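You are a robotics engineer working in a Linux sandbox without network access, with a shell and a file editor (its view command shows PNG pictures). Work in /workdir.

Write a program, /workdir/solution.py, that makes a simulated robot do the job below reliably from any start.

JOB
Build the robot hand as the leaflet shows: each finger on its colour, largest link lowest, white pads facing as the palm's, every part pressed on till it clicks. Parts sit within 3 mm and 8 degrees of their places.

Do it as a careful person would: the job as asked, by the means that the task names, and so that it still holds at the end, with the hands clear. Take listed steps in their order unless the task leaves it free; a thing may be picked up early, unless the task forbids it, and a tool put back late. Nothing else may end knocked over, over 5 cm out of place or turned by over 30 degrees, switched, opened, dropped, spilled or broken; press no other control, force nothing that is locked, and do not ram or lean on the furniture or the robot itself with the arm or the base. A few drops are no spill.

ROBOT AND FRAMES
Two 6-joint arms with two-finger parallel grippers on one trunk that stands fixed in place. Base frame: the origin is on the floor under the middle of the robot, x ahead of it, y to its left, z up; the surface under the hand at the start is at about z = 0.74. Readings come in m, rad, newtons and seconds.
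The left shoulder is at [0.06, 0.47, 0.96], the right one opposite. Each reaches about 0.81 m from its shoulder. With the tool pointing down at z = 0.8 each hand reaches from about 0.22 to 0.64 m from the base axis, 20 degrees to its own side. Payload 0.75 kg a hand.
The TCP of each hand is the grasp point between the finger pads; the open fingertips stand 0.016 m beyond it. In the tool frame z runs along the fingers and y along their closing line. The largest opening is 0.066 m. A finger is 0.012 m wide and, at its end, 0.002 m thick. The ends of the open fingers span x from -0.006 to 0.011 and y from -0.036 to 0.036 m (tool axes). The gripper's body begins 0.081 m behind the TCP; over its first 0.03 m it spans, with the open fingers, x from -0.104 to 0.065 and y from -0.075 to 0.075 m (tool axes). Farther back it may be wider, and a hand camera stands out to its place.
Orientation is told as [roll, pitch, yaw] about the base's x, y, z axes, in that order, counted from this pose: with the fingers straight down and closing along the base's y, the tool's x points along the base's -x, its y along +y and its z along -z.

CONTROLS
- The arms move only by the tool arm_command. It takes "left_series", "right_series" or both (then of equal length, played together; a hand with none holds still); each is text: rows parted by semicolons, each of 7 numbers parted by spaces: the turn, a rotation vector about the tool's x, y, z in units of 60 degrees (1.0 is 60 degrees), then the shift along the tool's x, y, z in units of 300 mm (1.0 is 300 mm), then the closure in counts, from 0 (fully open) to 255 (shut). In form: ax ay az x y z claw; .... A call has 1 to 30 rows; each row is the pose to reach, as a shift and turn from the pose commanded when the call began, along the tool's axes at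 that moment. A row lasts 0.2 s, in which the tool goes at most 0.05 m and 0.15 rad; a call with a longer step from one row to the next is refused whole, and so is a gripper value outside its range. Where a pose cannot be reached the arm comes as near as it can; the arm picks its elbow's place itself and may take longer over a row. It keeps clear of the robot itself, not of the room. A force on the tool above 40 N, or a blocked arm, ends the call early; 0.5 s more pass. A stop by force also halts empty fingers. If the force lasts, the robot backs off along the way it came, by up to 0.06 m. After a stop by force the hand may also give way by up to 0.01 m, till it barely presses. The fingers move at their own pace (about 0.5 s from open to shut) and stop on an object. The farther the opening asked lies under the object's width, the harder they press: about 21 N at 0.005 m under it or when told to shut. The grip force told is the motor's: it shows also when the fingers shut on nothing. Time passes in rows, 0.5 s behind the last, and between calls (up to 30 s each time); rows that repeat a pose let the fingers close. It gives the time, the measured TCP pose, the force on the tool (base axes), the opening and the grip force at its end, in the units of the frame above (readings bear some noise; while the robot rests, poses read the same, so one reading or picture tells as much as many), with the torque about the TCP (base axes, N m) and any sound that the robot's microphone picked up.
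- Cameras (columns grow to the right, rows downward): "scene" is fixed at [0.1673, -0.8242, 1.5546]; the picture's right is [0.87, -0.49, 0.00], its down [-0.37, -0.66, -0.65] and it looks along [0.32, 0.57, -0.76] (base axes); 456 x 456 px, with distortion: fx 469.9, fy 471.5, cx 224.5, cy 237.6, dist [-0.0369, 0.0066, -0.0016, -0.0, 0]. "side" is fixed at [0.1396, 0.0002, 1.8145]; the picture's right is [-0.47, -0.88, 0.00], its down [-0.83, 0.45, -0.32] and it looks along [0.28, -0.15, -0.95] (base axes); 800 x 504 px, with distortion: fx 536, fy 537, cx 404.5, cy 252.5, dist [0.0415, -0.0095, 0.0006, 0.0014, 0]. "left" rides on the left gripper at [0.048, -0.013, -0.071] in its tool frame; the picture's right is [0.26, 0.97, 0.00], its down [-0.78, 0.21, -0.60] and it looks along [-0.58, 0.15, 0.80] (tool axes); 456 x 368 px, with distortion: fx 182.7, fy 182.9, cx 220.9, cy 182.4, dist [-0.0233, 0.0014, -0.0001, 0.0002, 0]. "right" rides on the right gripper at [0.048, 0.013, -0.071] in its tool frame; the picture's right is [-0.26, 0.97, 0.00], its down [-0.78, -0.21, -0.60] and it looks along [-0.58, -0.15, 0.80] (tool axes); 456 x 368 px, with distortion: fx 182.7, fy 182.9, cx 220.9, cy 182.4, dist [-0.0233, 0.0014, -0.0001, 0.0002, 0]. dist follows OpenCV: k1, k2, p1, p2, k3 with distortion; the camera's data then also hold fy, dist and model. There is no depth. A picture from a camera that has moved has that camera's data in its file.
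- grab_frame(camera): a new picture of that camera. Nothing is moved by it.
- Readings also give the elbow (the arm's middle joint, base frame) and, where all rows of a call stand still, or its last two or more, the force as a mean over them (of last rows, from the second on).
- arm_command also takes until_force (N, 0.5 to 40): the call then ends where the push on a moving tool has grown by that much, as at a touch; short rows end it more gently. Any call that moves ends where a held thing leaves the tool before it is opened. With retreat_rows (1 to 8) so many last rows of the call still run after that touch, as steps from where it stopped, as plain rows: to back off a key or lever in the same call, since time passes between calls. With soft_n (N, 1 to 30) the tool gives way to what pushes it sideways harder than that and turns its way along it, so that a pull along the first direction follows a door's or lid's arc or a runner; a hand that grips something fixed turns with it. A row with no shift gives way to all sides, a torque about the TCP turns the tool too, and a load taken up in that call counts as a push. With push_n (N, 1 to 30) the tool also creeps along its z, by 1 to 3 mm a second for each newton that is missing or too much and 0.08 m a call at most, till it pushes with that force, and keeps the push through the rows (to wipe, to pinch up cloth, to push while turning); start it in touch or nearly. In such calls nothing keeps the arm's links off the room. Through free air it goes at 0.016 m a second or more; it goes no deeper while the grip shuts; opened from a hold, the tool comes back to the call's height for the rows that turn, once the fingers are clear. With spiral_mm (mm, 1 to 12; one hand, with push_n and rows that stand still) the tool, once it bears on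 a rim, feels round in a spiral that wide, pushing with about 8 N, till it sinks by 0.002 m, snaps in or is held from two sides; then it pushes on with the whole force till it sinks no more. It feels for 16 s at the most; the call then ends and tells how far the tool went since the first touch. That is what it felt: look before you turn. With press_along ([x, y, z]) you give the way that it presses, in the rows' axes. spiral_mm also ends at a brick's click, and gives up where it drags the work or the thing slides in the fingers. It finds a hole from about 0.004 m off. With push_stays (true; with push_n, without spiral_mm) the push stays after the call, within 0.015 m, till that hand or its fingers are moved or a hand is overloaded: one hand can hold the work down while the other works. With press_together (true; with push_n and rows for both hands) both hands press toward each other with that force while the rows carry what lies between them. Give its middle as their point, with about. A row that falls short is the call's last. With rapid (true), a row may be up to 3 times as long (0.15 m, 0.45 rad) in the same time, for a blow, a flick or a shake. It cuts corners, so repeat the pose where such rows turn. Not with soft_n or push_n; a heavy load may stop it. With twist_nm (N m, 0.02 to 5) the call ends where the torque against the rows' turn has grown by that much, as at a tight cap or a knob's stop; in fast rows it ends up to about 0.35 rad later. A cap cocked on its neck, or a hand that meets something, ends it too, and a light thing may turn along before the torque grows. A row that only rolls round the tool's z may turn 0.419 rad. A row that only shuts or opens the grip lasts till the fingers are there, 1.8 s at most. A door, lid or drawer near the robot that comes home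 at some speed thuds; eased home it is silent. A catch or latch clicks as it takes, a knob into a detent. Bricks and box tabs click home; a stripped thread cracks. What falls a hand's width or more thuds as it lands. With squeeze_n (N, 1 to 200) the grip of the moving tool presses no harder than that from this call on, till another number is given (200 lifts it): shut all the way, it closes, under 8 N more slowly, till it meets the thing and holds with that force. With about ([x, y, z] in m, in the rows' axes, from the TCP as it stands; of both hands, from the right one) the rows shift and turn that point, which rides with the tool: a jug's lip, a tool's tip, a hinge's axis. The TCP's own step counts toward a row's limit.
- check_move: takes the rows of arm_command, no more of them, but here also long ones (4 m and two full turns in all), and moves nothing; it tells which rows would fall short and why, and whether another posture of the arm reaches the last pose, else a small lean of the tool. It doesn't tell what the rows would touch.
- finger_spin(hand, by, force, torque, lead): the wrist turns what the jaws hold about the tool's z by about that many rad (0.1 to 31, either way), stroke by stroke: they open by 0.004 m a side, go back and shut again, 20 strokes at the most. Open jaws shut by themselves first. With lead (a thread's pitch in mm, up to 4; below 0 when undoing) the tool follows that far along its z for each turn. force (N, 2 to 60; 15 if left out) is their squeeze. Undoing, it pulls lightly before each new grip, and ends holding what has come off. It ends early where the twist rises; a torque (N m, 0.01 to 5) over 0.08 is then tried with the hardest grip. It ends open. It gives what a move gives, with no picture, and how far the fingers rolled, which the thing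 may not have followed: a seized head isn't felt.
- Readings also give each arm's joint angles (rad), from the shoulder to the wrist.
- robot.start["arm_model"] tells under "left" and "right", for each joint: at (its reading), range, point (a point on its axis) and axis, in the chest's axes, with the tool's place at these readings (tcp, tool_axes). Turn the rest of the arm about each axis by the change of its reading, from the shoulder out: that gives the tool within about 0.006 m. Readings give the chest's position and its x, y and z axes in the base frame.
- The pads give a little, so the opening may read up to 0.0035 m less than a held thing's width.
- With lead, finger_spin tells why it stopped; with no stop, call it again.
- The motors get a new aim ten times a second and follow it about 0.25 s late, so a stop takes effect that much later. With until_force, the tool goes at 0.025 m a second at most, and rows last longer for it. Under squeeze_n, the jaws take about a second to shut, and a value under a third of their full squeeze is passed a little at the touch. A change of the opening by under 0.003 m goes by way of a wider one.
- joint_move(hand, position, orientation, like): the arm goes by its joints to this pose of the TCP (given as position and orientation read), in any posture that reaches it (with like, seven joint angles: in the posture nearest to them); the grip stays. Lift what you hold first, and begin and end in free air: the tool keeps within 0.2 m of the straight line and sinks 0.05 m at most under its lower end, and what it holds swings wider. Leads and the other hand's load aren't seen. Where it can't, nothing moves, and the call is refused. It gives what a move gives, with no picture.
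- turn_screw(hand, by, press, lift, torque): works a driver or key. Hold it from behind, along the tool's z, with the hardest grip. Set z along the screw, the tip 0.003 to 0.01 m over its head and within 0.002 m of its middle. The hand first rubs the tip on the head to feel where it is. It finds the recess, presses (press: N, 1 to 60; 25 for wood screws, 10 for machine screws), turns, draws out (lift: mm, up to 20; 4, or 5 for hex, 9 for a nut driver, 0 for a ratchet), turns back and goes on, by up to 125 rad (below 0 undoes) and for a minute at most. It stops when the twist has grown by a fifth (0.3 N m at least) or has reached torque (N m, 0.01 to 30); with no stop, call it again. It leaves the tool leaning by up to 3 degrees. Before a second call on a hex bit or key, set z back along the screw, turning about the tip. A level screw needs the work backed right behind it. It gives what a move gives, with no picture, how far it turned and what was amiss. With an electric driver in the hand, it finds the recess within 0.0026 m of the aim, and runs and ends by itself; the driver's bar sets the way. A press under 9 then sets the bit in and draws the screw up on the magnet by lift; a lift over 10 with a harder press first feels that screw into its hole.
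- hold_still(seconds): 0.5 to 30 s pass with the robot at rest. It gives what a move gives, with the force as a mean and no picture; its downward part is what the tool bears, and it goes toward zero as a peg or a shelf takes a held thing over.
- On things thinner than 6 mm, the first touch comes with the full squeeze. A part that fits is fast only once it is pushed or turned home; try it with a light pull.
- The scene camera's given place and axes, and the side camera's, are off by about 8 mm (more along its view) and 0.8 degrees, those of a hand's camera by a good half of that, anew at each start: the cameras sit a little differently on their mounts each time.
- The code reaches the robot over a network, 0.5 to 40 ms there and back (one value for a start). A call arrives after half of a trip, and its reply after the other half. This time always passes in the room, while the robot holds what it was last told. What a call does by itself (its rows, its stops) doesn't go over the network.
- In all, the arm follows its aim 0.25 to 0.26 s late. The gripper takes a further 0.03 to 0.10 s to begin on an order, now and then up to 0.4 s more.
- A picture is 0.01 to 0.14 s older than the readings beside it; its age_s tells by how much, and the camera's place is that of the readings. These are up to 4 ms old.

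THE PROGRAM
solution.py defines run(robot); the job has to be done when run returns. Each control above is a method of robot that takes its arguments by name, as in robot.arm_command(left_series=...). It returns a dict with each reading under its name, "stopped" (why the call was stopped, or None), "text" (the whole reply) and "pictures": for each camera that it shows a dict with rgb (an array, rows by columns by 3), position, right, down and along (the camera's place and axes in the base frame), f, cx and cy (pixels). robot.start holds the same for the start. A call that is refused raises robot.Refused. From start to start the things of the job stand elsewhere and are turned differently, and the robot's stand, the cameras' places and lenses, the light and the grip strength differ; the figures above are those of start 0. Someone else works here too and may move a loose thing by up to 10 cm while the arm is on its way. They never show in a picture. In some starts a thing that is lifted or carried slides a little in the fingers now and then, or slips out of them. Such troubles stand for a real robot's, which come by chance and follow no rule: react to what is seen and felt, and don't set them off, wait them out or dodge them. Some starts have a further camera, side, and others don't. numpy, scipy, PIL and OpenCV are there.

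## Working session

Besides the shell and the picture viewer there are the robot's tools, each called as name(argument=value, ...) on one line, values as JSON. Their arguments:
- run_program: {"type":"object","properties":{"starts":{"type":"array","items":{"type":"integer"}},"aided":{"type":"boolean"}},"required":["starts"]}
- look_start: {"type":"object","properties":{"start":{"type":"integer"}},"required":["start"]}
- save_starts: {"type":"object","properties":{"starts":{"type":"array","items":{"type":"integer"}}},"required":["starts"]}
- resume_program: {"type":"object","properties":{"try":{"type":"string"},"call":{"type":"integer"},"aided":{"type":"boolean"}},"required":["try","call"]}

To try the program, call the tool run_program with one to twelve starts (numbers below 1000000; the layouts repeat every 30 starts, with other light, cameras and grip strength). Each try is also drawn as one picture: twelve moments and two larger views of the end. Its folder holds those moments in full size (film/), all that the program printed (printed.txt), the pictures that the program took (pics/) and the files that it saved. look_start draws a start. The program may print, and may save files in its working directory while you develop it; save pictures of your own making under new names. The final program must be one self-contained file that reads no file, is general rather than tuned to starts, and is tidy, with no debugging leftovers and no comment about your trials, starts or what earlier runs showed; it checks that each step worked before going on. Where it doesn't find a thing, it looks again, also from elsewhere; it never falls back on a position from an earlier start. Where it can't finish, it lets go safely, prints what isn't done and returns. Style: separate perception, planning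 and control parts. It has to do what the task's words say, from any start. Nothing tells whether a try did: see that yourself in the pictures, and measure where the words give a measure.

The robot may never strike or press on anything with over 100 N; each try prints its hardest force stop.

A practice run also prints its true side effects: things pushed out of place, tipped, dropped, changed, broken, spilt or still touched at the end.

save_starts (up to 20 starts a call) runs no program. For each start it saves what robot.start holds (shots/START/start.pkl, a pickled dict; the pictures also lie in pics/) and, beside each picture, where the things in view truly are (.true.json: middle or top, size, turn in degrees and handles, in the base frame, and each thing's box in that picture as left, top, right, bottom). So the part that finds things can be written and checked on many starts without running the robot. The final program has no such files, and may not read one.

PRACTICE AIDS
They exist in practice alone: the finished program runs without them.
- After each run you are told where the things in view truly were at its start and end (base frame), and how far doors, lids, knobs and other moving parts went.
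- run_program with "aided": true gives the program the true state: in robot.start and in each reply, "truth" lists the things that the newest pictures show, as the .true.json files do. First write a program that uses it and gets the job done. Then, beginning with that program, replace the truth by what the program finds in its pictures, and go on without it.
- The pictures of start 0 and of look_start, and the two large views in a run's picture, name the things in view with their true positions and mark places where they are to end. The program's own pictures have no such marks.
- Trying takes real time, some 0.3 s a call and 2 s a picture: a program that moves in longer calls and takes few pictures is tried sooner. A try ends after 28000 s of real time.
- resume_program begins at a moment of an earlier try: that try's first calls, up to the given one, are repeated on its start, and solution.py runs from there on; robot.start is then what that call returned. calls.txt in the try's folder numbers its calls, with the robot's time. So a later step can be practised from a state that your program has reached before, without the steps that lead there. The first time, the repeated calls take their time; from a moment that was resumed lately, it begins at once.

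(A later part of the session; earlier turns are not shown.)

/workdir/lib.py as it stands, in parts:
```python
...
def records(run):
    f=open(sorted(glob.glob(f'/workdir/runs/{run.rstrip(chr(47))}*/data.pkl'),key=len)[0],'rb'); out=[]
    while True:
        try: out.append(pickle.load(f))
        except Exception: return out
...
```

run_program(starts=[410,411,412,413,414,415,416,417,418,419,420,421], aided=true)

```text
start 410: the program ran to its end; ended at 916 s after 497 calls; force stops 0; side effects: none; picture: runs/037_start410/film.png
truly, at the start (base frame, m): red knuckle middle [0.589, -0.242, 0.768], turned 37.0 degrees; red long link middle [0.365, -0.216, 0.763], turned -169.0 degrees; red short link middle [0.549, -0.058, 0.758], turned 68.0 degrees; fingertip middle [0.263, 0.29, 0.755], turned 63.0 degrees; green knuckle middle [0.478, -0.046, 0.768], turned 35.0 degrees; green long link middle [0.29, 0.1, 0.763], turned 165.0 degrees; green short link middle [0.4, 0.26, 0.758], turned 88.0 degrees; fingertip middle [0.488, -0.251, 0.755], turned 152.0 degrees; blue knuckle middle [0.433, -0.164, 0.768], turned -134.0 degrees; blue long link middle [0.405, -0.289, 0.763], turned 132.0 degrees; blue short link middle [0.336, 0.486, 0.758], turned 156.0 degrees; fingertip middle [0.277, 0.206, 0.755], turned 130.0 degrees; yellow knuckle middle [0.38, 0.367, 0.768], turned 101.0 degrees; yellow long link middle [0.255, -0.215, 0.763], turned 172.0 degrees; yellow short link middle [0.445, 0.432, 0.758], turned 85.0 degrees; fingertip middle [0.539, 0.232, 0.755], turned -46.0 degrees
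truly, at the end (base frame, m): red knuckle middle [0.428, 0.192, 0.863], turned -90.0 degrees; red long link middle [0.428, 0.192, 0.904], turned -90.0 degrees; red short link middle [0.424, 0.192, 0.935], turned -90.0 degrees; fingertip middle [0.425, 0.032, 0.914], turned -165.0 degrees; green knuckle middle [0.428, 0.14, 0.864], turned -90.0 degrees; green long link middle [0.428, 0.14, 0.905], turned -89.0 degrees; green short link middle [0.424, 0.14, 0.935], turned -89.0 degrees; fingertip middle [0.425, 0.192, 0.957], turned 133.0 degrees; blue knuckle middle [0.428, 0.088, 0.864], turned -90.0 degrees; blue long link middle [0.428, 0.088, 0.905], turned -90.0 degrees; blue short link middle [0.425, 0.087, 0.935], turned -90.0 degrees; fingertip middle [0.426, 0.087, 0.957], turned 66.0 degrees; yellow knuckle middle [0.428, 0.032, 0.82], turned -90.0 degrees; yellow long link middle [0.428, 0.032, 0.861], turned -90.0 degrees; yellow short link middle [0.424, 0.032, 0.892], turned -90.0 degrees; fingertip middle [0.425, 0.14, 0.957], turned 122.0 degrees
The hand is built.

start 411: the program ran to its end; ended at 839 s after 483 calls; force stops 0; side effects: none; picture: runs/037_start411/film.png
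truly, at the start (base frame, m): red knuckle middle [0.447, -0.31, 0.768], turned 143.0 degrees; red long link middle [0.314, -0.101, 0.763], turned -129.0 degrees; red short link middle [0.505, -0.236, 0.758], turned 91.0 degrees; fingertip middle [0.551, 0.059, 0.755], turned -144.0 degrees; green knuckle middle [0.613, 0.062, 0.768], turned -158.0 degrees; green long link middle [0.565, -0.21, 0.763], turned 11.0 degrees; green short link middle [0.366, -0.053, 0.758], turned -76.0 degrees; fingertip middle [0.49, -0.407, 0.755], turned -169.0 degrees; blue knuckle middle [0.459, -0.468, 0.768], turned 11.0 degrees; blue long link middle [0.441, -0.2, 0.763], turned -70.0 degrees; blue short link middle [0.38, 0.046, 0.758], turned 123.0 degrees; fingertip middle [0.494, 0.107, 0.755], turned 44.0 degrees; yellow knuckle middle [0.502, 0.22, 0.768], turned 158.0 degrees; yellow long link middle [0.544, -0.34, 0.763], turned 32.0 degrees; yellow short link middle [0.632, -0.185, 0.758], turned 87.0 degrees; fingertip middle [0.441, 0.139, 0.755], turned 122.0 degrees
truly, at the end (base frame, m): red knuckle middle [0.477, -0.008, 0.864], turned -91.0 degrees; red long link middle [0.477, -0.008, 0.904], turned -90.0 degrees; red short link middle [0.474, -0.008, 0.935], turned -91.0 degrees; fingertip middle [0.475, -0.008, 0.957], turned 163.0 degrees; green knuckle middle [0.477, -0.06, 0.864], turned -90.0 degrees; green long link middle [0.477, -0.06, 0.905], turned -90.0 degrees; green short link middle [0.474, -0.06, 0.935], turned -90.0 degrees; fingertip middle [0.475, -0.168, 0.914], turned -128.0 degrees; blue knuckle middle [0.477, -0.112, 0.864], turned -90.0 degrees; blue long link middle [0.477, -0.112, 0.905], turned -90.0 degrees; blue short link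 middle [0.474, -0.112, 0.935], turned -90.0 degrees; fingertip middle [0.475, -0.06, 0.957], turned -32.0 degrees; yellow knuckle middle [0.477, -0.168, 0.82], turned -90.0 degrees; yellow long link middle [0.477, -0.168, 0.861], turned -90.0 degrees; yellow short link middle [0.474, -0.168, 0.892], turned -90.0 degrees; fingertip middle [0.475, -0.112, 0.957], turned 48.0 degrees
The hand is built.

start 412: the program ran to its end; ended at 1033 s after 568 calls; force stops 0; side effects: none; picture: runs/037_start412/film.png
truly, at the start (base frame, m): red knuckle middle [0.569, -0.172, 0.768], turned 153.0 degrees; red long link middle [0.285, -0.264, 0.763], turned -131.0 degrees; red short link middle [0.443, -0.255, 0.758], turned 115.0 degrees; fingertip middle [0.292, 0.323, 0.755], turned -165.0 degrees; green knuckle middle [0.318, 0.088, 0.768], turned -146.0 degrees; green long link middle [0.338, -0.537, 0.763], turned -76.0 degrees; green short link middle [0.39, 0.12, 0.758], turned 1.0 degrees; fingertip middle [0.247, -0.333, 0.755], turned 61.0 degrees; blue knuckle middle [0.481, -0.329, 0.768], turned 2.0 degrees; blue long link middle [0.569, -0.474, 0.763], turned -129.0 degrees; blue short link middle [0.457, 0.286, 0.758], turned -129.0 degrees; fingertip middle [0.31, -0.148, 0.755], turned 113.0 degrees; yellow knuckle middle [0.332, 0.228, 0.768], turned -138.0 degrees; yellow long link middle [0.323, -0.094, 0.763], turned -139.0 degrees; yellow short link middle [0.397, 0.304, 0.758], turned -175.0 degrees; fingertip middle [0.347, 0.03, 0.755], turned -46.0 degrees
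truly, at the end (base frame, m): red knuckle middle [0.428, -0.009, 0.864], turned -91.0 degrees; red long link middle [0.428, -0.009, 0.905], turned -90.0 degrees; red short link middle [0.424, -0.01, 0.935], turned -90.0 degrees; fingertip middle [0.425, -0.061, 0.957], turned 45.0 degrees; green knuckle middle [0.427, -0.06, 0.864], turned -91.0 degrees; green long link middle [0.427, -0.06, 0.905], turned -90.0 degrees; green short link middle [0.424, -0.061, 0.935], turned -89.0 degrees; fingertip middle [0.426, -0.011, 0.958], turned 16.0 degrees; blue knuckle middle [0.427, -0.112, 0.864], turned -90.0 degrees; blue long link middle [0.427, -0.112, 0.905], turned -90.0 degrees; blue short link middle [0.424, -0.112, 0.935], turned -89.0 degrees; fingertip middle [0.425, -0.168, 0.914], turned -111.0 degrees; yellow knuckle middle [0.427, -0.168, 0.82], turned -90.0 degrees; yellow long link middle [0.427, -0.168, 0.861], turned -89.0 degrees; yellow short link middle [0.424, -0.168, 0.892], turned -89.0 degrees; fingertip middle [0.425, -0.112, 0.957], turned -69.0 degrees
The hand is built.

start 413: the program ran to its end; ended at 752 s after 416 calls; force stops 0; side effects: none; picture: runs/037_start413/film.png
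truly, at the start (base frame, m): red knuckle middle [0.284, 0.025, 0.768], turned 67.0 degrees; red long link middle [0.253, -0.432, 0.763], turned 67.0 degrees; red short link middle [0.289, -0.104, 0.758], turned -179.0 degrees; fingertip middle [0.4, 0.186, 0.755], turned 10.0 degrees; green knuckle middle [0.442, 0.242, 0.768], turned -122.0 degrees; green long link middle [0.479, -0.166, 0.763], turned 174.0 degrees; green short link middle [0.511, 0.161, 0.758], turned -8.0 degrees; fingertip middle [0.412, -0.331, 0.755], turned 70.0 degrees; blue knuckle middle [0.495, -0.064, 0.768], turned -160.0 degrees; blue long link middle [0.326, -0.372, 0.763], turned 71.0 degrees; blue short link middle [0.248, 0.242, 0.758], turned 122.0 degrees; fingertip middle [0.311, 0.122, 0.755], turned 33.0 degrees; yellow knuckle middle [0.34, 0.415, 0.768], turned 58.0 degrees; yellow long link middle [0.369, -0.142, 0.763], turned 50.0 degrees; yellow short link middle [0.329, 0.206, 0.758], turned 52.0 degrees; fingertip middle [0.451, 0.418, 0.755], turned -154.0 degrees
truly, at the end (base frame, m): red knuckle middle [0.427, 0.092, 0.864], turned -90.0 degrees; red long link middle [0.427, 0.092, 0.905], turned -90.0 degrees; red short link middle [0.423, 0.092, 0.935], turned -90.0 degrees; fingertip middle [0.424, 0.092, 0.957], turned -152.0 degrees; green knuckle middle [0.427, 0.04, 0.864], turned -90.0 degrees; green long link middle [0.427, 0.04, 0.905], turned -90.0 degrees; green short link middle [0.424, 0.04, 0.935], turned -89.0 degrees; fingertip middle [0.425, -0.068, 0.914], turned -49.0 degrees; blue knuckle middle [0.427, -0.012, 0.863], turned -90.0 degrees; blue long link middle [0.427, -0.012, 0.904], turned -90.0 degrees; blue short link middle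 [0.424, -0.012, 0.935], turned -90.0 degrees; fingertip middle [0.425, -0.012, 0.957], turned 42.0 degrees; yellow knuckle middle [0.427, -0.068, 0.821], turned -90.0 degrees; yellow long link middle [0.427, -0.068, 0.861], turned -91.0 degrees; yellow short link middle [0.424, -0.068, 0.892], turned -90.0 degrees; fingertip middle [0.425, 0.04, 0.957], turned 12.0 degrees
The hand is built.

start 414: the program ran to its end; ended at 903 s after 508 calls; force stops 0; side effects: none; picture: runs/037_start414/film.png
truly, at the start (base frame, m): red knuckle middle [0.3, 0.016, 0.768], turned 3.0 degrees; red long link middle [0.379, -0.118, 0.763], turned -97.0 degrees; red short link middle [0.377, -0.024, 0.758], turned 129.0 degrees; fingertip middle [0.318, 0.165, 0.755], turned -71.0 degrees; green knuckle middle [0.296, 0.249, 0.768], turned 142.0 degrees; green long link middle [0.452, -0.193, 0.763], turned -10.0 degrees; green short link middle [0.554, 0.19, 0.758], turned 87.0 degrees; fingertip middle [0.382, 0.023, 0.755], turned 15.0 degrees; blue knuckle middle [0.351, 0.111, 0.768], turned 81.0 degrees; blue long link middle [0.511, -0.168, 0.763], turned 143.0 degrees; blue short link middle [0.371, 0.299, 0.758], turned -8.0 degrees; fingertip middle [0.279, 0.42, 0.755], turned 6.0 degrees; yellow knuckle middle [0.514, 0.276, 0.768], turned 100.0 degrees; yellow long link middle [0.443, -0.252, 0.763], turned -120.0 degrees; yellow short link middle [0.395, 0.566, 0.758], turned 84.0 degrees; fingertip middle [0.507, 0.114, 0.755], turned 124.0 degrees
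truly, at the end (base frame, m): red knuckle middle [0.428, 0.192, 0.864], turned -91.0 degrees; red long link middle [0.427, 0.192, 0.905], turned -91.0 degrees; red short link middle [0.424, 0.192, 0.935], turned -90.0 degrees; fingertip middle [0.425, 0.032, 0.914], turned -152.0 degrees; green knuckle middle [0.428, 0.14, 0.864], turned -90.0 degrees; green long link middle [0.428, 0.14, 0.905], turned -90.0 degrees; green short link middle [0.425, 0.139, 0.935], turned -90.0 degrees; fingertip middle [0.425, 0.192, 0.957], turned -129.0 degrees; blue knuckle middle [0.428, 0.088, 0.864], turned -90.0 degrees; blue long link middle [0.428, 0.088, 0.904], turned -90.0 degrees; blue short link middle [0.424, 0.088, 0.935], turned -91.0 degrees; fingertip middle [0.426, 0.139, 0.957], turned 26.0 degrees; yellow knuckle middle [0.428, 0.032, 0.821], turned -90.0 degrees; yellow long link middle [0.428, 0.032, 0.861], turned -90.0 degrees; yellow short link middle [0.424, 0.032, 0.892], turned -90.0 degrees; fingertip middle [0.425, 0.088, 0.957], turned 79.0 degrees
The hand is built.

start 415: the program ran to its end; ended at 904 s after 508 calls; force stops 0; side effects: none; picture: runs/037_start415/film.png
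truly, at the start (base frame, m): red knuckle middle [0.418, -0.126, 0.768], turned -127.0 degrees; red long link middle [0.34, -0.347, 0.763], turned 136.0 degrees; red short link middle [0.599, -0.203, 0.758], turned -106.0 degrees; fingertip middle [0.389, 0.234, 0.755], turned 162.0 degrees; green knuckle middle [0.604, 0.289, 0.768], turned -135.0 degrees; green long link middle [0.517, -0.451, 0.763], turned -63.0 degrees; green short link middle [0.581, -0.142, 0.758], turned 88.0 degrees; fingertip middle [0.44, -0.365, 0.755], turned -143.0 degrees; blue knuckle middle [0.349, -0.253, 0.768], turned -32.0 degrees; blue long link middle [0.303, -0.147, 0.763], turned 135.0 degrees; blue short link middle [0.366, 0.427, 0.758], turned -25.0 degrees; fingertip middle [0.47, 0.181, 0.755], turned 49.0 degrees; yellow knuckle middle [0.661, 0.114, 0.768], turned -120.0 degrees; yellow long link middle [0.52, -0.161, 0.763], turned 63.0 degrees; yellow short link middle [0.519, 0.218, 0.758], turned 159.0 degrees; fingertip middle [0.408, 0.105, 0.755], turned -172.0 degrees
truly, at the end (base frame, m): red knuckle middle [0.478, 0.042, 0.863], turned -90.0 degrees; red long link middle [0.478, 0.042, 0.904], turned -91.0 degrees; red short link middle [0.474, 0.042, 0.935], turned -90.0 degrees; fingertip middle [0.475, 0.042, 0.957], turned 174.0 degrees; green knuckle middle [0.478, -0.01, 0.864], turned -91.0 degrees; green long link middle [0.478, -0.01, 0.905], turned -91.0 degrees; green short link middle [0.475, -0.01, 0.935], turned -90.0 degrees; fingertip middle [0.475, -0.118, 0.914], turned 112.0 degrees; blue knuckle middle [0.477, -0.062, 0.864], turned -90.0 degrees; blue long link middle [0.478, -0.062, 0.905], turned -90.0 degrees; blue short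 link middle [0.474, -0.062, 0.935], turned -90.0 degrees; fingertip middle [0.477, -0.01, 0.957], turned 65.0 degrees; yellow knuckle middle [0.477, -0.118, 0.82], turned -90.0 degrees; yellow long link middle [0.477, -0.118, 0.861], turned -90.0 degrees; yellow short link middle [0.474, -0.118, 0.892], turned -90.0 degrees; fingertip middle [0.475, -0.062, 0.957], turned 70.0 degrees
The hand is built.

start 416: the program ran to its end; ended at 859 s after 505 calls; force stops 0; side effects: none; picture: runs/037_start416/film.png
truly, at the start (base frame, m): red knuckle middle [0.293, -0.241, 0.768], turned -27.0 degrees; red long link middle [0.21, -0.531, 0.763], turned 178.0 degrees; red short link middle [0.54, -0.192, 0.758], turned -7.0 degrees; fingertip middle [0.339, 0.043, 0.755], turned -114.0 degrees; green knuckle middle [0.524, -0.108, 0.768], turned 81.0 degrees; green long link middle [0.496, -0.296, 0.763], turned -34.0 degrees; green short link middle [0.391, 0.196, 0.758], turned 135.0 degrees; fingertip middle [0.289, -0.311, 0.755], turned -58.0 degrees; blue knuckle middle [0.287, -0.385, 0.768], turned -86.0 degrees; blue long link middle [0.395, -0.479, 0.763], turned 78.0 degrees; blue short link middle [0.256, -0.143, 0.758], turned -164.0 degrees; fingertip middle [0.464, 0.032, 0.755], turned 59.0 degrees; yellow knuckle middle [0.455, -0.102, 0.768], turned 107.0 degrees; yellow long link middle [0.422, -0.558, 0.763], turned -140.0 degrees; yellow short link middle [0.625, 0.154, 0.758], turned -49.0 degrees; fingertip middle [0.482, -0.161, 0.755], turned 129.0 degrees
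truly, at the end (base frame, m): red knuckle middle [0.377, -0.058, 0.864], turned -90.0 degrees; red long link middle [0.377, -0.058, 0.905], turned -89.0 degrees; red short link middle [0.374, -0.058, 0.935], turned -90.0 degrees; fingertip middle [0.375, -0.11, 0.957], turned 168.0 degrees; green knuckle middle [0.377, -0.11, 0.864], turned -90.0 degrees; green long link middle [0.378, -0.11, 0.904], turned -90.0 degrees; green short link middle [0.374, -0.11, 0.935], turned -91.0 degrees; fingertip middle [0.375, -0.162, 0.957], turned -115.0 degrees; blue knuckle middle [0.377, -0.162, 0.863], turned -90.0 degrees; blue long link middle [0.377, -0.162, 0.904], turned -90.0 degrees; blue short link middle [0.374, -0.162, 0.935], turned -89.0 degrees; fingertip middle [0.375, -0.058, 0.957], turned 30.0 degrees; yellow knuckle middle [0.377, -0.218, 0.821], turned -89.0 degrees; yellow long link middle [0.377, -0.218, 0.861], turned -90.0 degrees; yellow short link middle [0.374, -0.218, 0.892], turned -91.0 degrees; fingertip middle [0.375, -0.218, 0.914], turned 172.0 degrees
The hand is built.

start 417: the program ran to its end; ended at 856 s after 475 calls; force stops 0; side effects: none; picture: runs/037_start417/film.png
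truly, at the start (base frame, m): red knuckle middle [0.218, 0.001, 0.768], turned 149.0 degrees; red long link middle [0.482, -0.039, 0.763], turned -171.0 degrees; red short link middle [0.349, -0.184, 0.758], turned -14.0 degrees; fingertip middle [0.341, 0.188, 0.755], turned 109.0 degrees; green knuckle middle [0.541, 0.128, 0.768], turned 172.0 degrees; green long link middle [0.321, -0.248, 0.763], turned 34.0 degrees; green short link middle [0.469, 0.119, 0.758], turned -33.0 degrees; fingertip middle [0.506, -0.2, 0.755], turned -44.0 degrees; blue knuckle middle [0.352, -0.11, 0.768], turned 162.0 degrees; blue long link middle [0.325, -0.313, 0.763], turned 76.0 degrees; blue short link middle [0.222, 0.192, 0.758], turned 25.0 degrees; fingertip middle [0.272, 0.008, 0.755], turned 83.0 degrees; yellow knuckle middle [0.373, 0.264, 0.768], turned -82.0 degrees; yellow long link middle [0.389, -0.054, 0.763], turned 101.0 degrees; yellow short link middle [0.222, 0.322, 0.758], turned 49.0 degrees; fingertip middle [0.286, 0.058, 0.755], turned 5.0 degrees
truly, at the end (base frame, m): red knuckle middle [0.378, 0.142, 0.864], turned -90.0 degrees; red long link middle [0.378, 0.142, 0.905], turned -90.0 degrees; red short link middle [0.374, 0.142, 0.935], turned -91.0 degrees; fingertip middle [0.375, 0.142, 0.957], turned 31.0 degrees; green knuckle middle [0.378, 0.09, 0.864], turned -90.0 degrees; green long link middle [0.378, 0.09, 0.905], turned -90.0 degrees; green short link middle [0.374, 0.089, 0.935], turned -90.0 degrees; fingertip middle [0.375, -0.018, 0.914], turned -5.0 degrees; blue knuckle middle [0.378, 0.038, 0.864], turned -90.0 degrees; blue long link middle [0.378, 0.038, 0.905], turned -89.0 degrees; blue short link middle [0.374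, 0.037, 0.935], turned -89.0 degrees; fingertip middle [0.375, 0.037, 0.957], turned 152.0 degrees; yellow knuckle middle [0.378, -0.018, 0.82], turned -90.0 degrees; yellow long link middle [0.378, -0.018, 0.861], turned -90.0 degrees; yellow short link middle [0.374, -0.018, 0.892], turned -90.0 degrees; fingertip middle [0.375, 0.089, 0.957], turned 30.0 degrees
The hand is built.

start 418: the program ran to its end; ended at 697 s after 418 calls; force stops 0; side effects: none; picture: runs/037_start418/film.png
truly, at the start (base frame, m): red knuckle middle [0.423, -0.494, 0.768], turned -152.0 degrees; red long link middle [0.494, -0.445, 0.763], turned -73.0 degrees; red short link middle [0.24, -0.239, 0.758], turned 173.0 degrees; fingertip middle [0.328, 0.15, 0.755], turned -95.0 degrees; green knuckle middle [0.499, -0.266, 0.768], turned 89.0 degrees; green long link middle [0.263, -0.689, 0.763], turned 53.0 degrees; green short link middle [0.491, -0.061, 0.758], turned 98.0 degrees; fingertip middle [0.277, -0.322, 0.755], turned 27.0 degrees; blue knuckle middle [0.325, -0.391, 0.768], turned -129.0 degrees; blue long link middle [0.388, -0.083, 0.763], turned 41.0 degrees; blue short link middle [0.212, -0.157, 0.758], turned -114.0 degrees; fingertip middle [0.289, -0.182, 0.755], turned -83.0 degrees; yellow knuckle middle [0.276, 0.034, 0.768], turned 62.0 degrees; yellow long link middle [0.215, -0.534, 0.763], turned 67.0 degrees; yellow short link middle [0.3, -0.103, 0.758], turned 180.0 degrees; fingertip middle [0.49, -0.168, 0.755], turned -25.0 degrees
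truly, at the end (base frame, m): red knuckle middle [0.377, -0.158, 0.864], turned -90.0 degrees; red long link middle [0.377, -0.158, 0.904], turned -90.0 degrees; red short link middle [0.374, -0.158, 0.935], turned -90.0 degrees; fingertip middle [0.375, -0.158, 0.957], turned 9.0 degrees; green knuckle middle [0.378, -0.21, 0.864], turned -90.0 degrees; green long link middle [0.378, -0.21, 0.904], turned -90.0 degrees; green short link middle [0.374, -0.21, 0.935], turned -90.0 degrees; fingertip middle [0.375, -0.262, 0.957], turned -131.0 degrees; blue knuckle middle [0.378, -0.262, 0.863], turned -90.0 degrees; blue long link middle [0.378, -0.262, 0.904], turned -90.0 degrees; blue short link middle [0.374, -0.262, 0.935], turned -90.0 degrees; fingertip middle [0.375, -0.21, 0.957], turned -167.0 degrees; yellow knuckle middle [0.378, -0.318, 0.82], turned -90.0 degrees; yellow long link middle [0.378, -0.318, 0.861], turned -90.0 degrees; yellow short link middle [0.374, -0.318, 0.892], turned -90.0 degrees; fingertip middle [0.375, -0.318, 0.914], turned -125.0 degrees
The hand is built.

start 419: the program ran to its end; ended at 1013 s after 566 calls; force stops 0; side effects: none; picture: runs/037_start419/film.png
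truly, at the start (base frame, m): red knuckle middle [0.354, -0.201, 0.768], turned -46.0 degrees; red long link middle [0.55, -0.225, 0.763], turned -55.0 degrees; red short link middle [0.476, -0.293, 0.758], turned -97.0 degrees; fingertip middle [0.473, 0.078, 0.755], turned 171.0 degrees; green knuckle middle [0.299, -0.105, 0.768], turned 73.0 degrees; green long link middle [0.258, -0.217, 0.763], turned 97.0 degrees; green short link middle [0.542, 0.109, 0.758], turned 151.0 degrees; fingertip middle [0.389, -0.398, 0.755], turned -99.0 degrees; blue knuckle middle [0.296, -0.273, 0.768], turned 83.0 degrees; blue long link middle [0.31, -0.337, 0.763], turned 59.0 degrees; blue short link middle [0.608, 0.163, 0.758], turned 129.0 degrees; fingertip middle [0.337, 0.018, 0.755], turned -1.0 degrees; yellow knuckle middle [0.392, 0.129, 0.768], turned -22.0 degrees; yellow long link middle [0.455, -0.468, 0.763], turned -28.0 degrees; yellow short link middle [0.595, -0.031, 0.758], turned 179.0 degrees; fingertip middle [0.331, 0.341, 0.755], turned 143.0 degrees
truly, at the end (base frame, m): red knuckle middle [0.427, -0.008, 0.864], turned -91.0 degrees; red long link middle [0.427, -0.009, 0.905], turned -91.0 degrees; red short link middle [0.424, -0.009, 0.935], turned -91.0 degrees; fingertip middle [0.425, -0.009, 0.957], turned 115.0 degrees; green knuckle middle [0.427, -0.06, 0.864], turned -90.0 degrees; green long link middle [0.428, -0.06, 0.905], turned -90.0 degrees; green short link middle [0.424, -0.06, 0.935], turned -90.0 degrees; fingertip middle [0.425, -0.168, 0.914], turned -46.0 degrees; blue knuckle middle [0.427, -0.112, 0.863], turned -90.0 degrees; blue long link middle [0.427, -0.112, 0.904], turned -90.0 degrees; blue short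 link middle [0.424, -0.112, 0.935], turned -90.0 degrees; fingertip middle [0.425, -0.112, 0.957], turned -101.0 degrees; yellow knuckle middle [0.427, -0.168, 0.82], turned -91.0 degrees; yellow long link middle [0.427, -0.168, 0.861], turned -90.0 degrees; yellow short link middle [0.424, -0.168, 0.892], turned -90.0 degrees; fingertip middle [0.425, -0.06, 0.957], turned -20.0 degrees
The hand is built.

start 420: the program ran to its end; ended at 676 s after 404 calls; force stops 0; side effects: none; picture: runs/037_start420/film.png
truly, at the start (base frame, m): red knuckle middle [0.316, -0.108, 0.768], turned 91.0 degrees; red long link middle [0.409, -0.368, 0.763], turned -165.0 degrees; red short link middle [0.322, -0.478, 0.758], turned -147.0 degrees; fingertip middle [0.375, 0.035, 0.755], turned -175.0 degrees; green knuckle middle [0.507, 0.213, 0.768], turned 69.0 degrees; green long link middle [0.268, -0.248, 0.763], turned -65.0 degrees; green short link middle [0.555, 0.082, 0.758], turned -100.0 degrees; fingertip middle [0.336, -0.565, 0.755], turned -128.0 degrees; blue knuckle middle [0.493, -0.323, 0.768], turned 162.0 degrees; blue long link middle [0.573, -0.105, 0.763], turned -73.0 degrees; blue short link middle [0.365, 0.08, 0.758], turned -134.0 degrees; fingertip middle [0.25, -0.129, 0.755], turned 157.0 degrees; yellow knuckle middle [0.452, 0.056, 0.768], turned -32.0 degrees; yellow long link middle [0.502, -0.517, 0.763], turned 13.0 degrees; yellow short link middle [0.26, -0.078, 0.758], turned 88.0 degrees; fingertip middle [0.546, -0.014, 0.755], turned -15.0 degrees
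truly, at the end (base frame, m): red knuckle middle [0.428, -0.108, 0.864], turned -91.0 degrees; red long link middle [0.428, -0.108, 0.904], turned -90.0 degrees; red short link middle [0.424, -0.108, 0.935], turned -90.0 degrees; fingertip middle [0.425, -0.16, 0.957], turned 93.0 degrees; green knuckle middle [0.428, -0.16, 0.864], turned -90.0 degrees; green long link middle [0.428, -0.16, 0.904], turned -90.0 degrees; green short link middle [0.424, -0.16, 0.935], turned -90.0 degrees; fingertip middle [0.425, -0.212, 0.957], turned -85.0 degrees; blue knuckle middle [0.428, -0.212, 0.863], turned -90.0 degrees; blue long link middle [0.428, -0.212, 0.904], turned -90.0 degrees; blue short link middle [0.424, -0.212, 0.935], turned -90.0 degrees; fingertip middle [0.425, -0.268, 0.914], turned -87.0 degrees; yellow knuckle middle [0.428, -0.268, 0.82], turned -90.0 degrees; yellow long link middle [0.428, -0.268, 0.861], turned -90.0 degrees; yellow short link middle [0.424, -0.268, 0.892], turned -90.0 degrees; fingertip middle [0.425, -0.108, 0.957], turned -39.0 degrees
The hand is built.

start 421: the program ran to its end; ended at 846 s after 473 calls; force stops 1, the hardest at 40 N; side effects: none; picture: runs/037_start421/film.png
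truly, at the start (base frame, m): red knuckle middle [0.351, -0.22, 0.768], turned -40.0 degrees; red long link middle [0.561, -0.144, 0.763], turned 87.0 degrees; red short link middle [0.295, -0.356, 0.758], turned 49.0 degrees; fingertip middle [0.392, 0.329, 0.755], turned -152.0 degrees; green knuckle middle [0.402, -0.002, 0.768], turned 23.0 degrees; green long link middle [0.617, -0.384, 0.763], turned -111.0 degrees; green short link middle [0.405, 0.072, 0.758], turned 21.0 degrees; fingertip middle [0.471, -0.2, 0.755], turned 155.0 degrees; blue knuckle middle [0.37, -0.388, 0.768], turned 157.0 degrees; blue long link middle [0.49, -0.436, 0.763], turned 70.0 degrees; blue short link middle [0.321, -0.115, 0.758], turned 121.0 degrees; fingertip middle [0.569, -0.093, 0.755], turned -87.0 degrees; yellow knuckle middle [0.5, 0.14, 0.768], turned -164.0 degrees; yellow long link middle [0.439, -0.328, 0.763], turned -36.0 degrees; yellow short link middle [0.623, -0.123, 0.758], turned 146.0 degrees; fingertip middle [0.332, -0.014, 0.755], turned 36.0 degrees
truly, at the end (base frame, m): red knuckle middle [0.478, -0.008, 0.864], turned -90.0 degrees; red long link middle [0.478, -0.008, 0.905], turned -91.0 degrees; red short link middle [0.474, -0.008, 0.935], turned -91.0 degrees; fingertip middle [0.475, -0.059, 0.957], turned 29.0 degrees; green knuckle middle [0.477, -0.06, 0.864], turned -91.0 degrees; green long link middle [0.477, -0.06, 0.905], turned -91.0 degrees; green short link middle [0.474, -0.059, 0.935], turned -90.0 degrees; fingertip middle [0.475, -0.008, 0.957], turned 136.0 degrees; blue knuckle middle [0.478, -0.112, 0.863], turned -90.0 degrees; blue long link middle [0.477, -0.112, 0.904], turned -90.0 degrees; blue short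 link middle [0.474, -0.112, 0.935], turned -90.0 degrees; fingertip middle [0.475, -0.112, 0.957], turned 176.0 degrees; yellow knuckle middle [0.477, -0.168, 0.821], turned -90.0 degrees; yellow long link middle [0.477, -0.168, 0.861], turned -90.0 degrees; yellow short link middle [0.474, -0.168, 0.892], turned -90.0 degrees; fingertip middle [0.475, -0.168, 0.914], turned -98.0 degrees
The hand is built.
```

```bash
cd /workdir; echo == 421; grep -B14 -A8 MISHAP runs/037_start421/log.txt | cut -c1-170 | head -50; echo == 412; grep -E "STEP|MISHAP|retry|replanned|lean|round|pressed" runs/037_start412/log.txt | tail -32 | cut -c1-150; python - <<'EOF'
from lib import *
R=[r for r in records('037_start412/') if r[0]=='pic']
for r in R[-3:]: print([(t['name'],t['centre'],t.get('tilt')) for t in r[10] if t['centre'][2]>0.85 and t['centre'][1]>-0.03])
EOF
```

```text
== 421
1675 717.5 c405 p59 STEP fingertip left final cost 1.7 face -180 tilt 42 h 16 [391.6 333.1 754.6]  upright [0. 0. 0. 0.]
1683 721.8 c408 p59    grip [-0.3  0.4  0.1] [ 0.   0.1 -0.1] F [-3.2  1.5  1.9]
1689 724.7 c410 p59    drawn up [-0.5  0.8  1. ] [0.3 0.5 0. ] F [ 1.2 -0.9 -2.5]
1706 732.1 c413 p60 assembly 0.75 [-0.1  0.2  0. ] [ 0.  -0.  -0.2]
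1706 732.1 c413 p60 in hand 0.96 [ 0.4  0.3 -1.2] [ 0.  -0.3  0. ] gap 23.0
1706 732.1 c413 p60 support 0.67 [ 0.1  0.8 -0. ]
1722 738.5 c417 p60    above [-0.2  0.  12.9] [ 0.1  0.  -0.2] F [ 1.  -0.9  0.4]
1725 739.6 c418 p60    on peg [ 0.6 -0.6  7.6] [-0.3 -0.2 -0.2] F [ 0.  -1.2  3.9]
1730 741.1 c419 p60    press 7 False [-0.5 -1.1  5.4] [-0.3 -0.2 -0. ] F [-1.1  3.2  6. ]
1736 742.8 c420 p60   reply ['heard: snap']
1736 742.8 c420 p60    press 11 True [-0.4 -0.2 -0.2] [-0.  -0.1  0.1] F [-0.9  1.3 12.3]
1740 744.1 c421 p60    flatten [-0.4 -0.1 -0.3] [-0.2 -0.   0.1] F [ 2.2 -5.3 17.1]
1772 760.5 c427 p61 STEP fingertip right final cost 3.8 face -90 tilt 42 h 16 [ 474.4 -196.2  755.1]  upright [0. 0. 0. 0.]
1784 765.6 c429 p61   reply ['stopped in row 6 (right hand): the force on the tool passed its limit at 40 N (the readings are from after the stop); the commanded pose is 
1784 765.6 c429 p61 MISHAP stopped in row 6 (right hand): the force on the tool passed its limit at 40 N (the readings are from after the stop); the commanded pose is now
1806 777.4 c436 p63 identify ['fi', 'fi', 'fi', 'fi', 'fi'] [58.2 58.2 52.1 27.  37.2] [93.2 92.2 51.6 39.  51. ]
1806 777.4 c436 p63 studied fingertip [ 477.1 -197.   755.4] True [0. 0. 0. 0.]
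1819 784.2 c438 p64 STEP fingertip right final cost 1.9 face -90 tilt 30 h 12 [ 474.4 -195.8  755.1]  upright [0. 0. 0. 0.]
1825 788.4 c441 p64    grip [-0.2  1.6  0.6] [0.1 0.1 0.1] F [-1.8 -1.2  2.3]
1833 791.3 c443 p64    drawn up [0.4 1.1 0.6] [ 0.2 -0.2  0.2] F [ 0.3 -0.6 -2. ]
1844 794.4 c445 p65 assembly 0.88 [-0.7  0.4 -0.4] [-0.  -0.1 -0. ]
1844 794.4 c445 p65 in hand 0.90 [-0.  -0.1 -0.8] [-0.  0.  0.] gap 22.1
1844 794.4 c445 p65 support 1.00 [ 0.9 -3.3 -0. ]
== 412
1023 416.9 c211 p47 STEP yellow long link right final cost -0.2 face -180 tilt -15 h 21 [326.6 -93.1 761.8]  upright [  0.  -90.  -82.3 -90. ]
1101 449.4 c233 p49 STEP blue long link right final cost -0.6 face 90 tilt -0 h 21 [ 572.8 -474.5  762.4]  upright [  0. -90. -64. -90.]
1172 478.8 c252 p51 STEP green long link right final cost -0.2 face 0 tilt 15 h 21 [ 341.  -537.1  761.9]  upright [  0.  -90.  -74.2 -90. ]
1246 507.1 c271 p53 STEP red long link right final cost 0.9 face 90 tilt -15 h 21 [ 289.3 -265.5  762. ]  upright [  0.  -90.  -85.6 -90. ]
1326 541.1 c291 p55 STEP yellow short link left relay cost 2.5 face 90 tilt -0 h 14 [400.5 305.  756. ]  upright [  0.  -62.9 -56.  -46.8]
1360 553.6 c300 p56 MISHAP stopped in row 1 (left hand): the held thing left the tool; the commanded pose is now the measured one
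1401 570.5 c312 p60 STEP yellow short link right final cost -0.6 face -180 tilt -0 h 14 [271.9  -1.4 756.5]  upright [  0.  -45.4 -17.2 -32. ]
1429 581.4 c319 p61 replanned (True, np.float64(0.022912296707375712))
1488 601.1 c334 p63 STEP blue short link left final cost 2.2 face -180 tilt 42 h 14 [460.2 288.2 756.1]  upright [  0.  -72.7 -32.  -66.2]
1580 634.7 c354 p65 STEP green short link left final cost 1.4 face 0 tilt -30 h 14 [394.8 120.6 757.1]  upright [  0.  -59.3 -49.1 -67.1]
1664 667.7 c374 p67 STEP red short link right relay cost 3.6 face -180 tilt 15 h 14 [ 446.  -255.1  757.5]  upright [  0.  -78.8 -26.9 -45.8]
1715 687.9 c388 p69 STEP red short link right final cost 0.4 face -180 tilt -15 h 14 [ 510.6 -278.   757. ]  upright [  0.  -66.2 -26.3 -60.1]
1783 718.1 c406 p71 STEP fingertip right final cost -0.4 face -180 tilt -0 h 12 [ 312.3 -148.2  754.7]  upright [0. 0. 0. 0.]
1862 748.2 c425 p73 STEP fingertip right final cost 0.5 face 90 tilt -15 h 16 [348.    9.9 754.3]  upright [0. 0. 0. 0.]
1949 779.0 c447 p77 STEP fingertip right final cost 0.1 face 0 tilt 15 h 12 [ 250.1 -333.6  754.5]  upright [0. 0. 0. 0.]
1970 788.5 c453 p77 MISHAP stopped in row 10 (right hand): the held thing left the tool; the commanded pose is now the measured one
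2063 824.4 c466 p82 STEP fingertip right relay cost 10.2 face 0 tilt -90 h 14 [223.7 -58.7 751. ] ASKEW [0.0, 0.98, 0.21] LYING [0. 0. 0. 0.]
2169 880.5 c491 p89 STEP fingertip left final cost 1.3 face 0 tilt -30 h 16 [295.3 323.3 755.5]  upright [0. 0. 0. 0.]
2273 917.7 c514 p91 STEP fingertip left final cost 2.2 face -180 tilt 30 h 12 [ 312.9 -154.8  751.6]  LYING [0. 0. 0. 0.]
2313 932.4 c522 p92 replanned (True, np.float64(0.21317212153316))
2437 980.7 c543 p96 lean red [ 0.3 -0.5] az-126 [1.4 0.5] 62 az-150 [-0.2 -0.7] 49 az139 [-1.   0.5] 116
2437 980.7 c543 p96 lean green [ 1.4 -1.4] az-132 [ 1.9 -0.7] 66 az-165 [ 1.3 -1.5] 86 az127 [ 1.5 -1.5] 98
2437 980.7 c543 p96 lean blue [-0.7  1. ] az-140 [-0.3  1.4] 71 az177 [-0.9  1.1] 123 az120 [ 0.  -0.3] 70
2437 980.7 c543 p96 lean yellow [-0.2 -0.7] az-152 [-1.  -1.2] 71 az159 [-0.5 -0.7] 105 az114 [ 0.1 -0.9] 47
2437 980.7 c543 p96 STEP fingertip right final cost 0.7 face 90 tilt -15 h 12 [426.7 -59.8 957.8]  upright [0. 0. 0. 0.]
2469 999.4 c552 p97    round [-0.3  0.3 -1.5] [-0.4  0.3  0.2] F [-0.6 -0.1  1.3]
2485 1003.7 c555 p97    pressed [-0.5 -1.7 -1.2] [-0.4  0.1 -0.4] F [ 3.1  5.9 22.7]
2505 1008.1 c557 p97    pressed [-0.6 -0.4 -1.5] [-0.6  0.3 -0.1] F [ 3.6  4.3 22.5]
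2552 1027.9 c567 p100 lean red [ 0.4 -1.3] az-120 [ 1.7 -0. ] 15 az-148 [ 1.  -0.8] 96 az137 [ 1. -2.] 119
2552 1027.9 c567 p100 lean green [0.2 0.4] az-129 [0.6 0.8] 80 az-163 [-0.2  0.1] 90 az126 [-0.3  1.2] 96
2552 1027.9 c567 p100 lean blue [-0.2  0.1] az-144 [0.4 0.6] 128 az179 [0.  0.1] 117 az119 [ 0.9 -2.2] 72
2552 1027.9 c567 p100 lean yellow [ 0.1 -0.9] az-168 [-0.2 -1. ] 96 az161 [-0.5 -0.6] 69 az113 [ 0.8 -2.3] 43
[('red knuckle', [0.428, -0.009, 0.864], 1), ('red long link', [0.428, -0.009, 0.905], 1), ('red short link', [0.424, -0.01, 0.935], 2), ('fingertip', [0.426, -0.011, 0.958], 3)]
[('red knuckle', [0.428, -0.009, 0.864], 1), ('red long link', [0.428, -0.009, 0.905], 1), ('red short link', [0.424, -0.01, 0.935], 2), ('fingertip', [0.426, -0.011, 0.958], 3)]
[('red knuckle', [0.428, -0.009, 0.864], 1), ('red long link', [0.428, -0.009, 0.905], 1), ('red short link', [0.424, -0.01, 0.935], 2), ('fingertip', [0.426, -0.011, 0.958], 3)]
```

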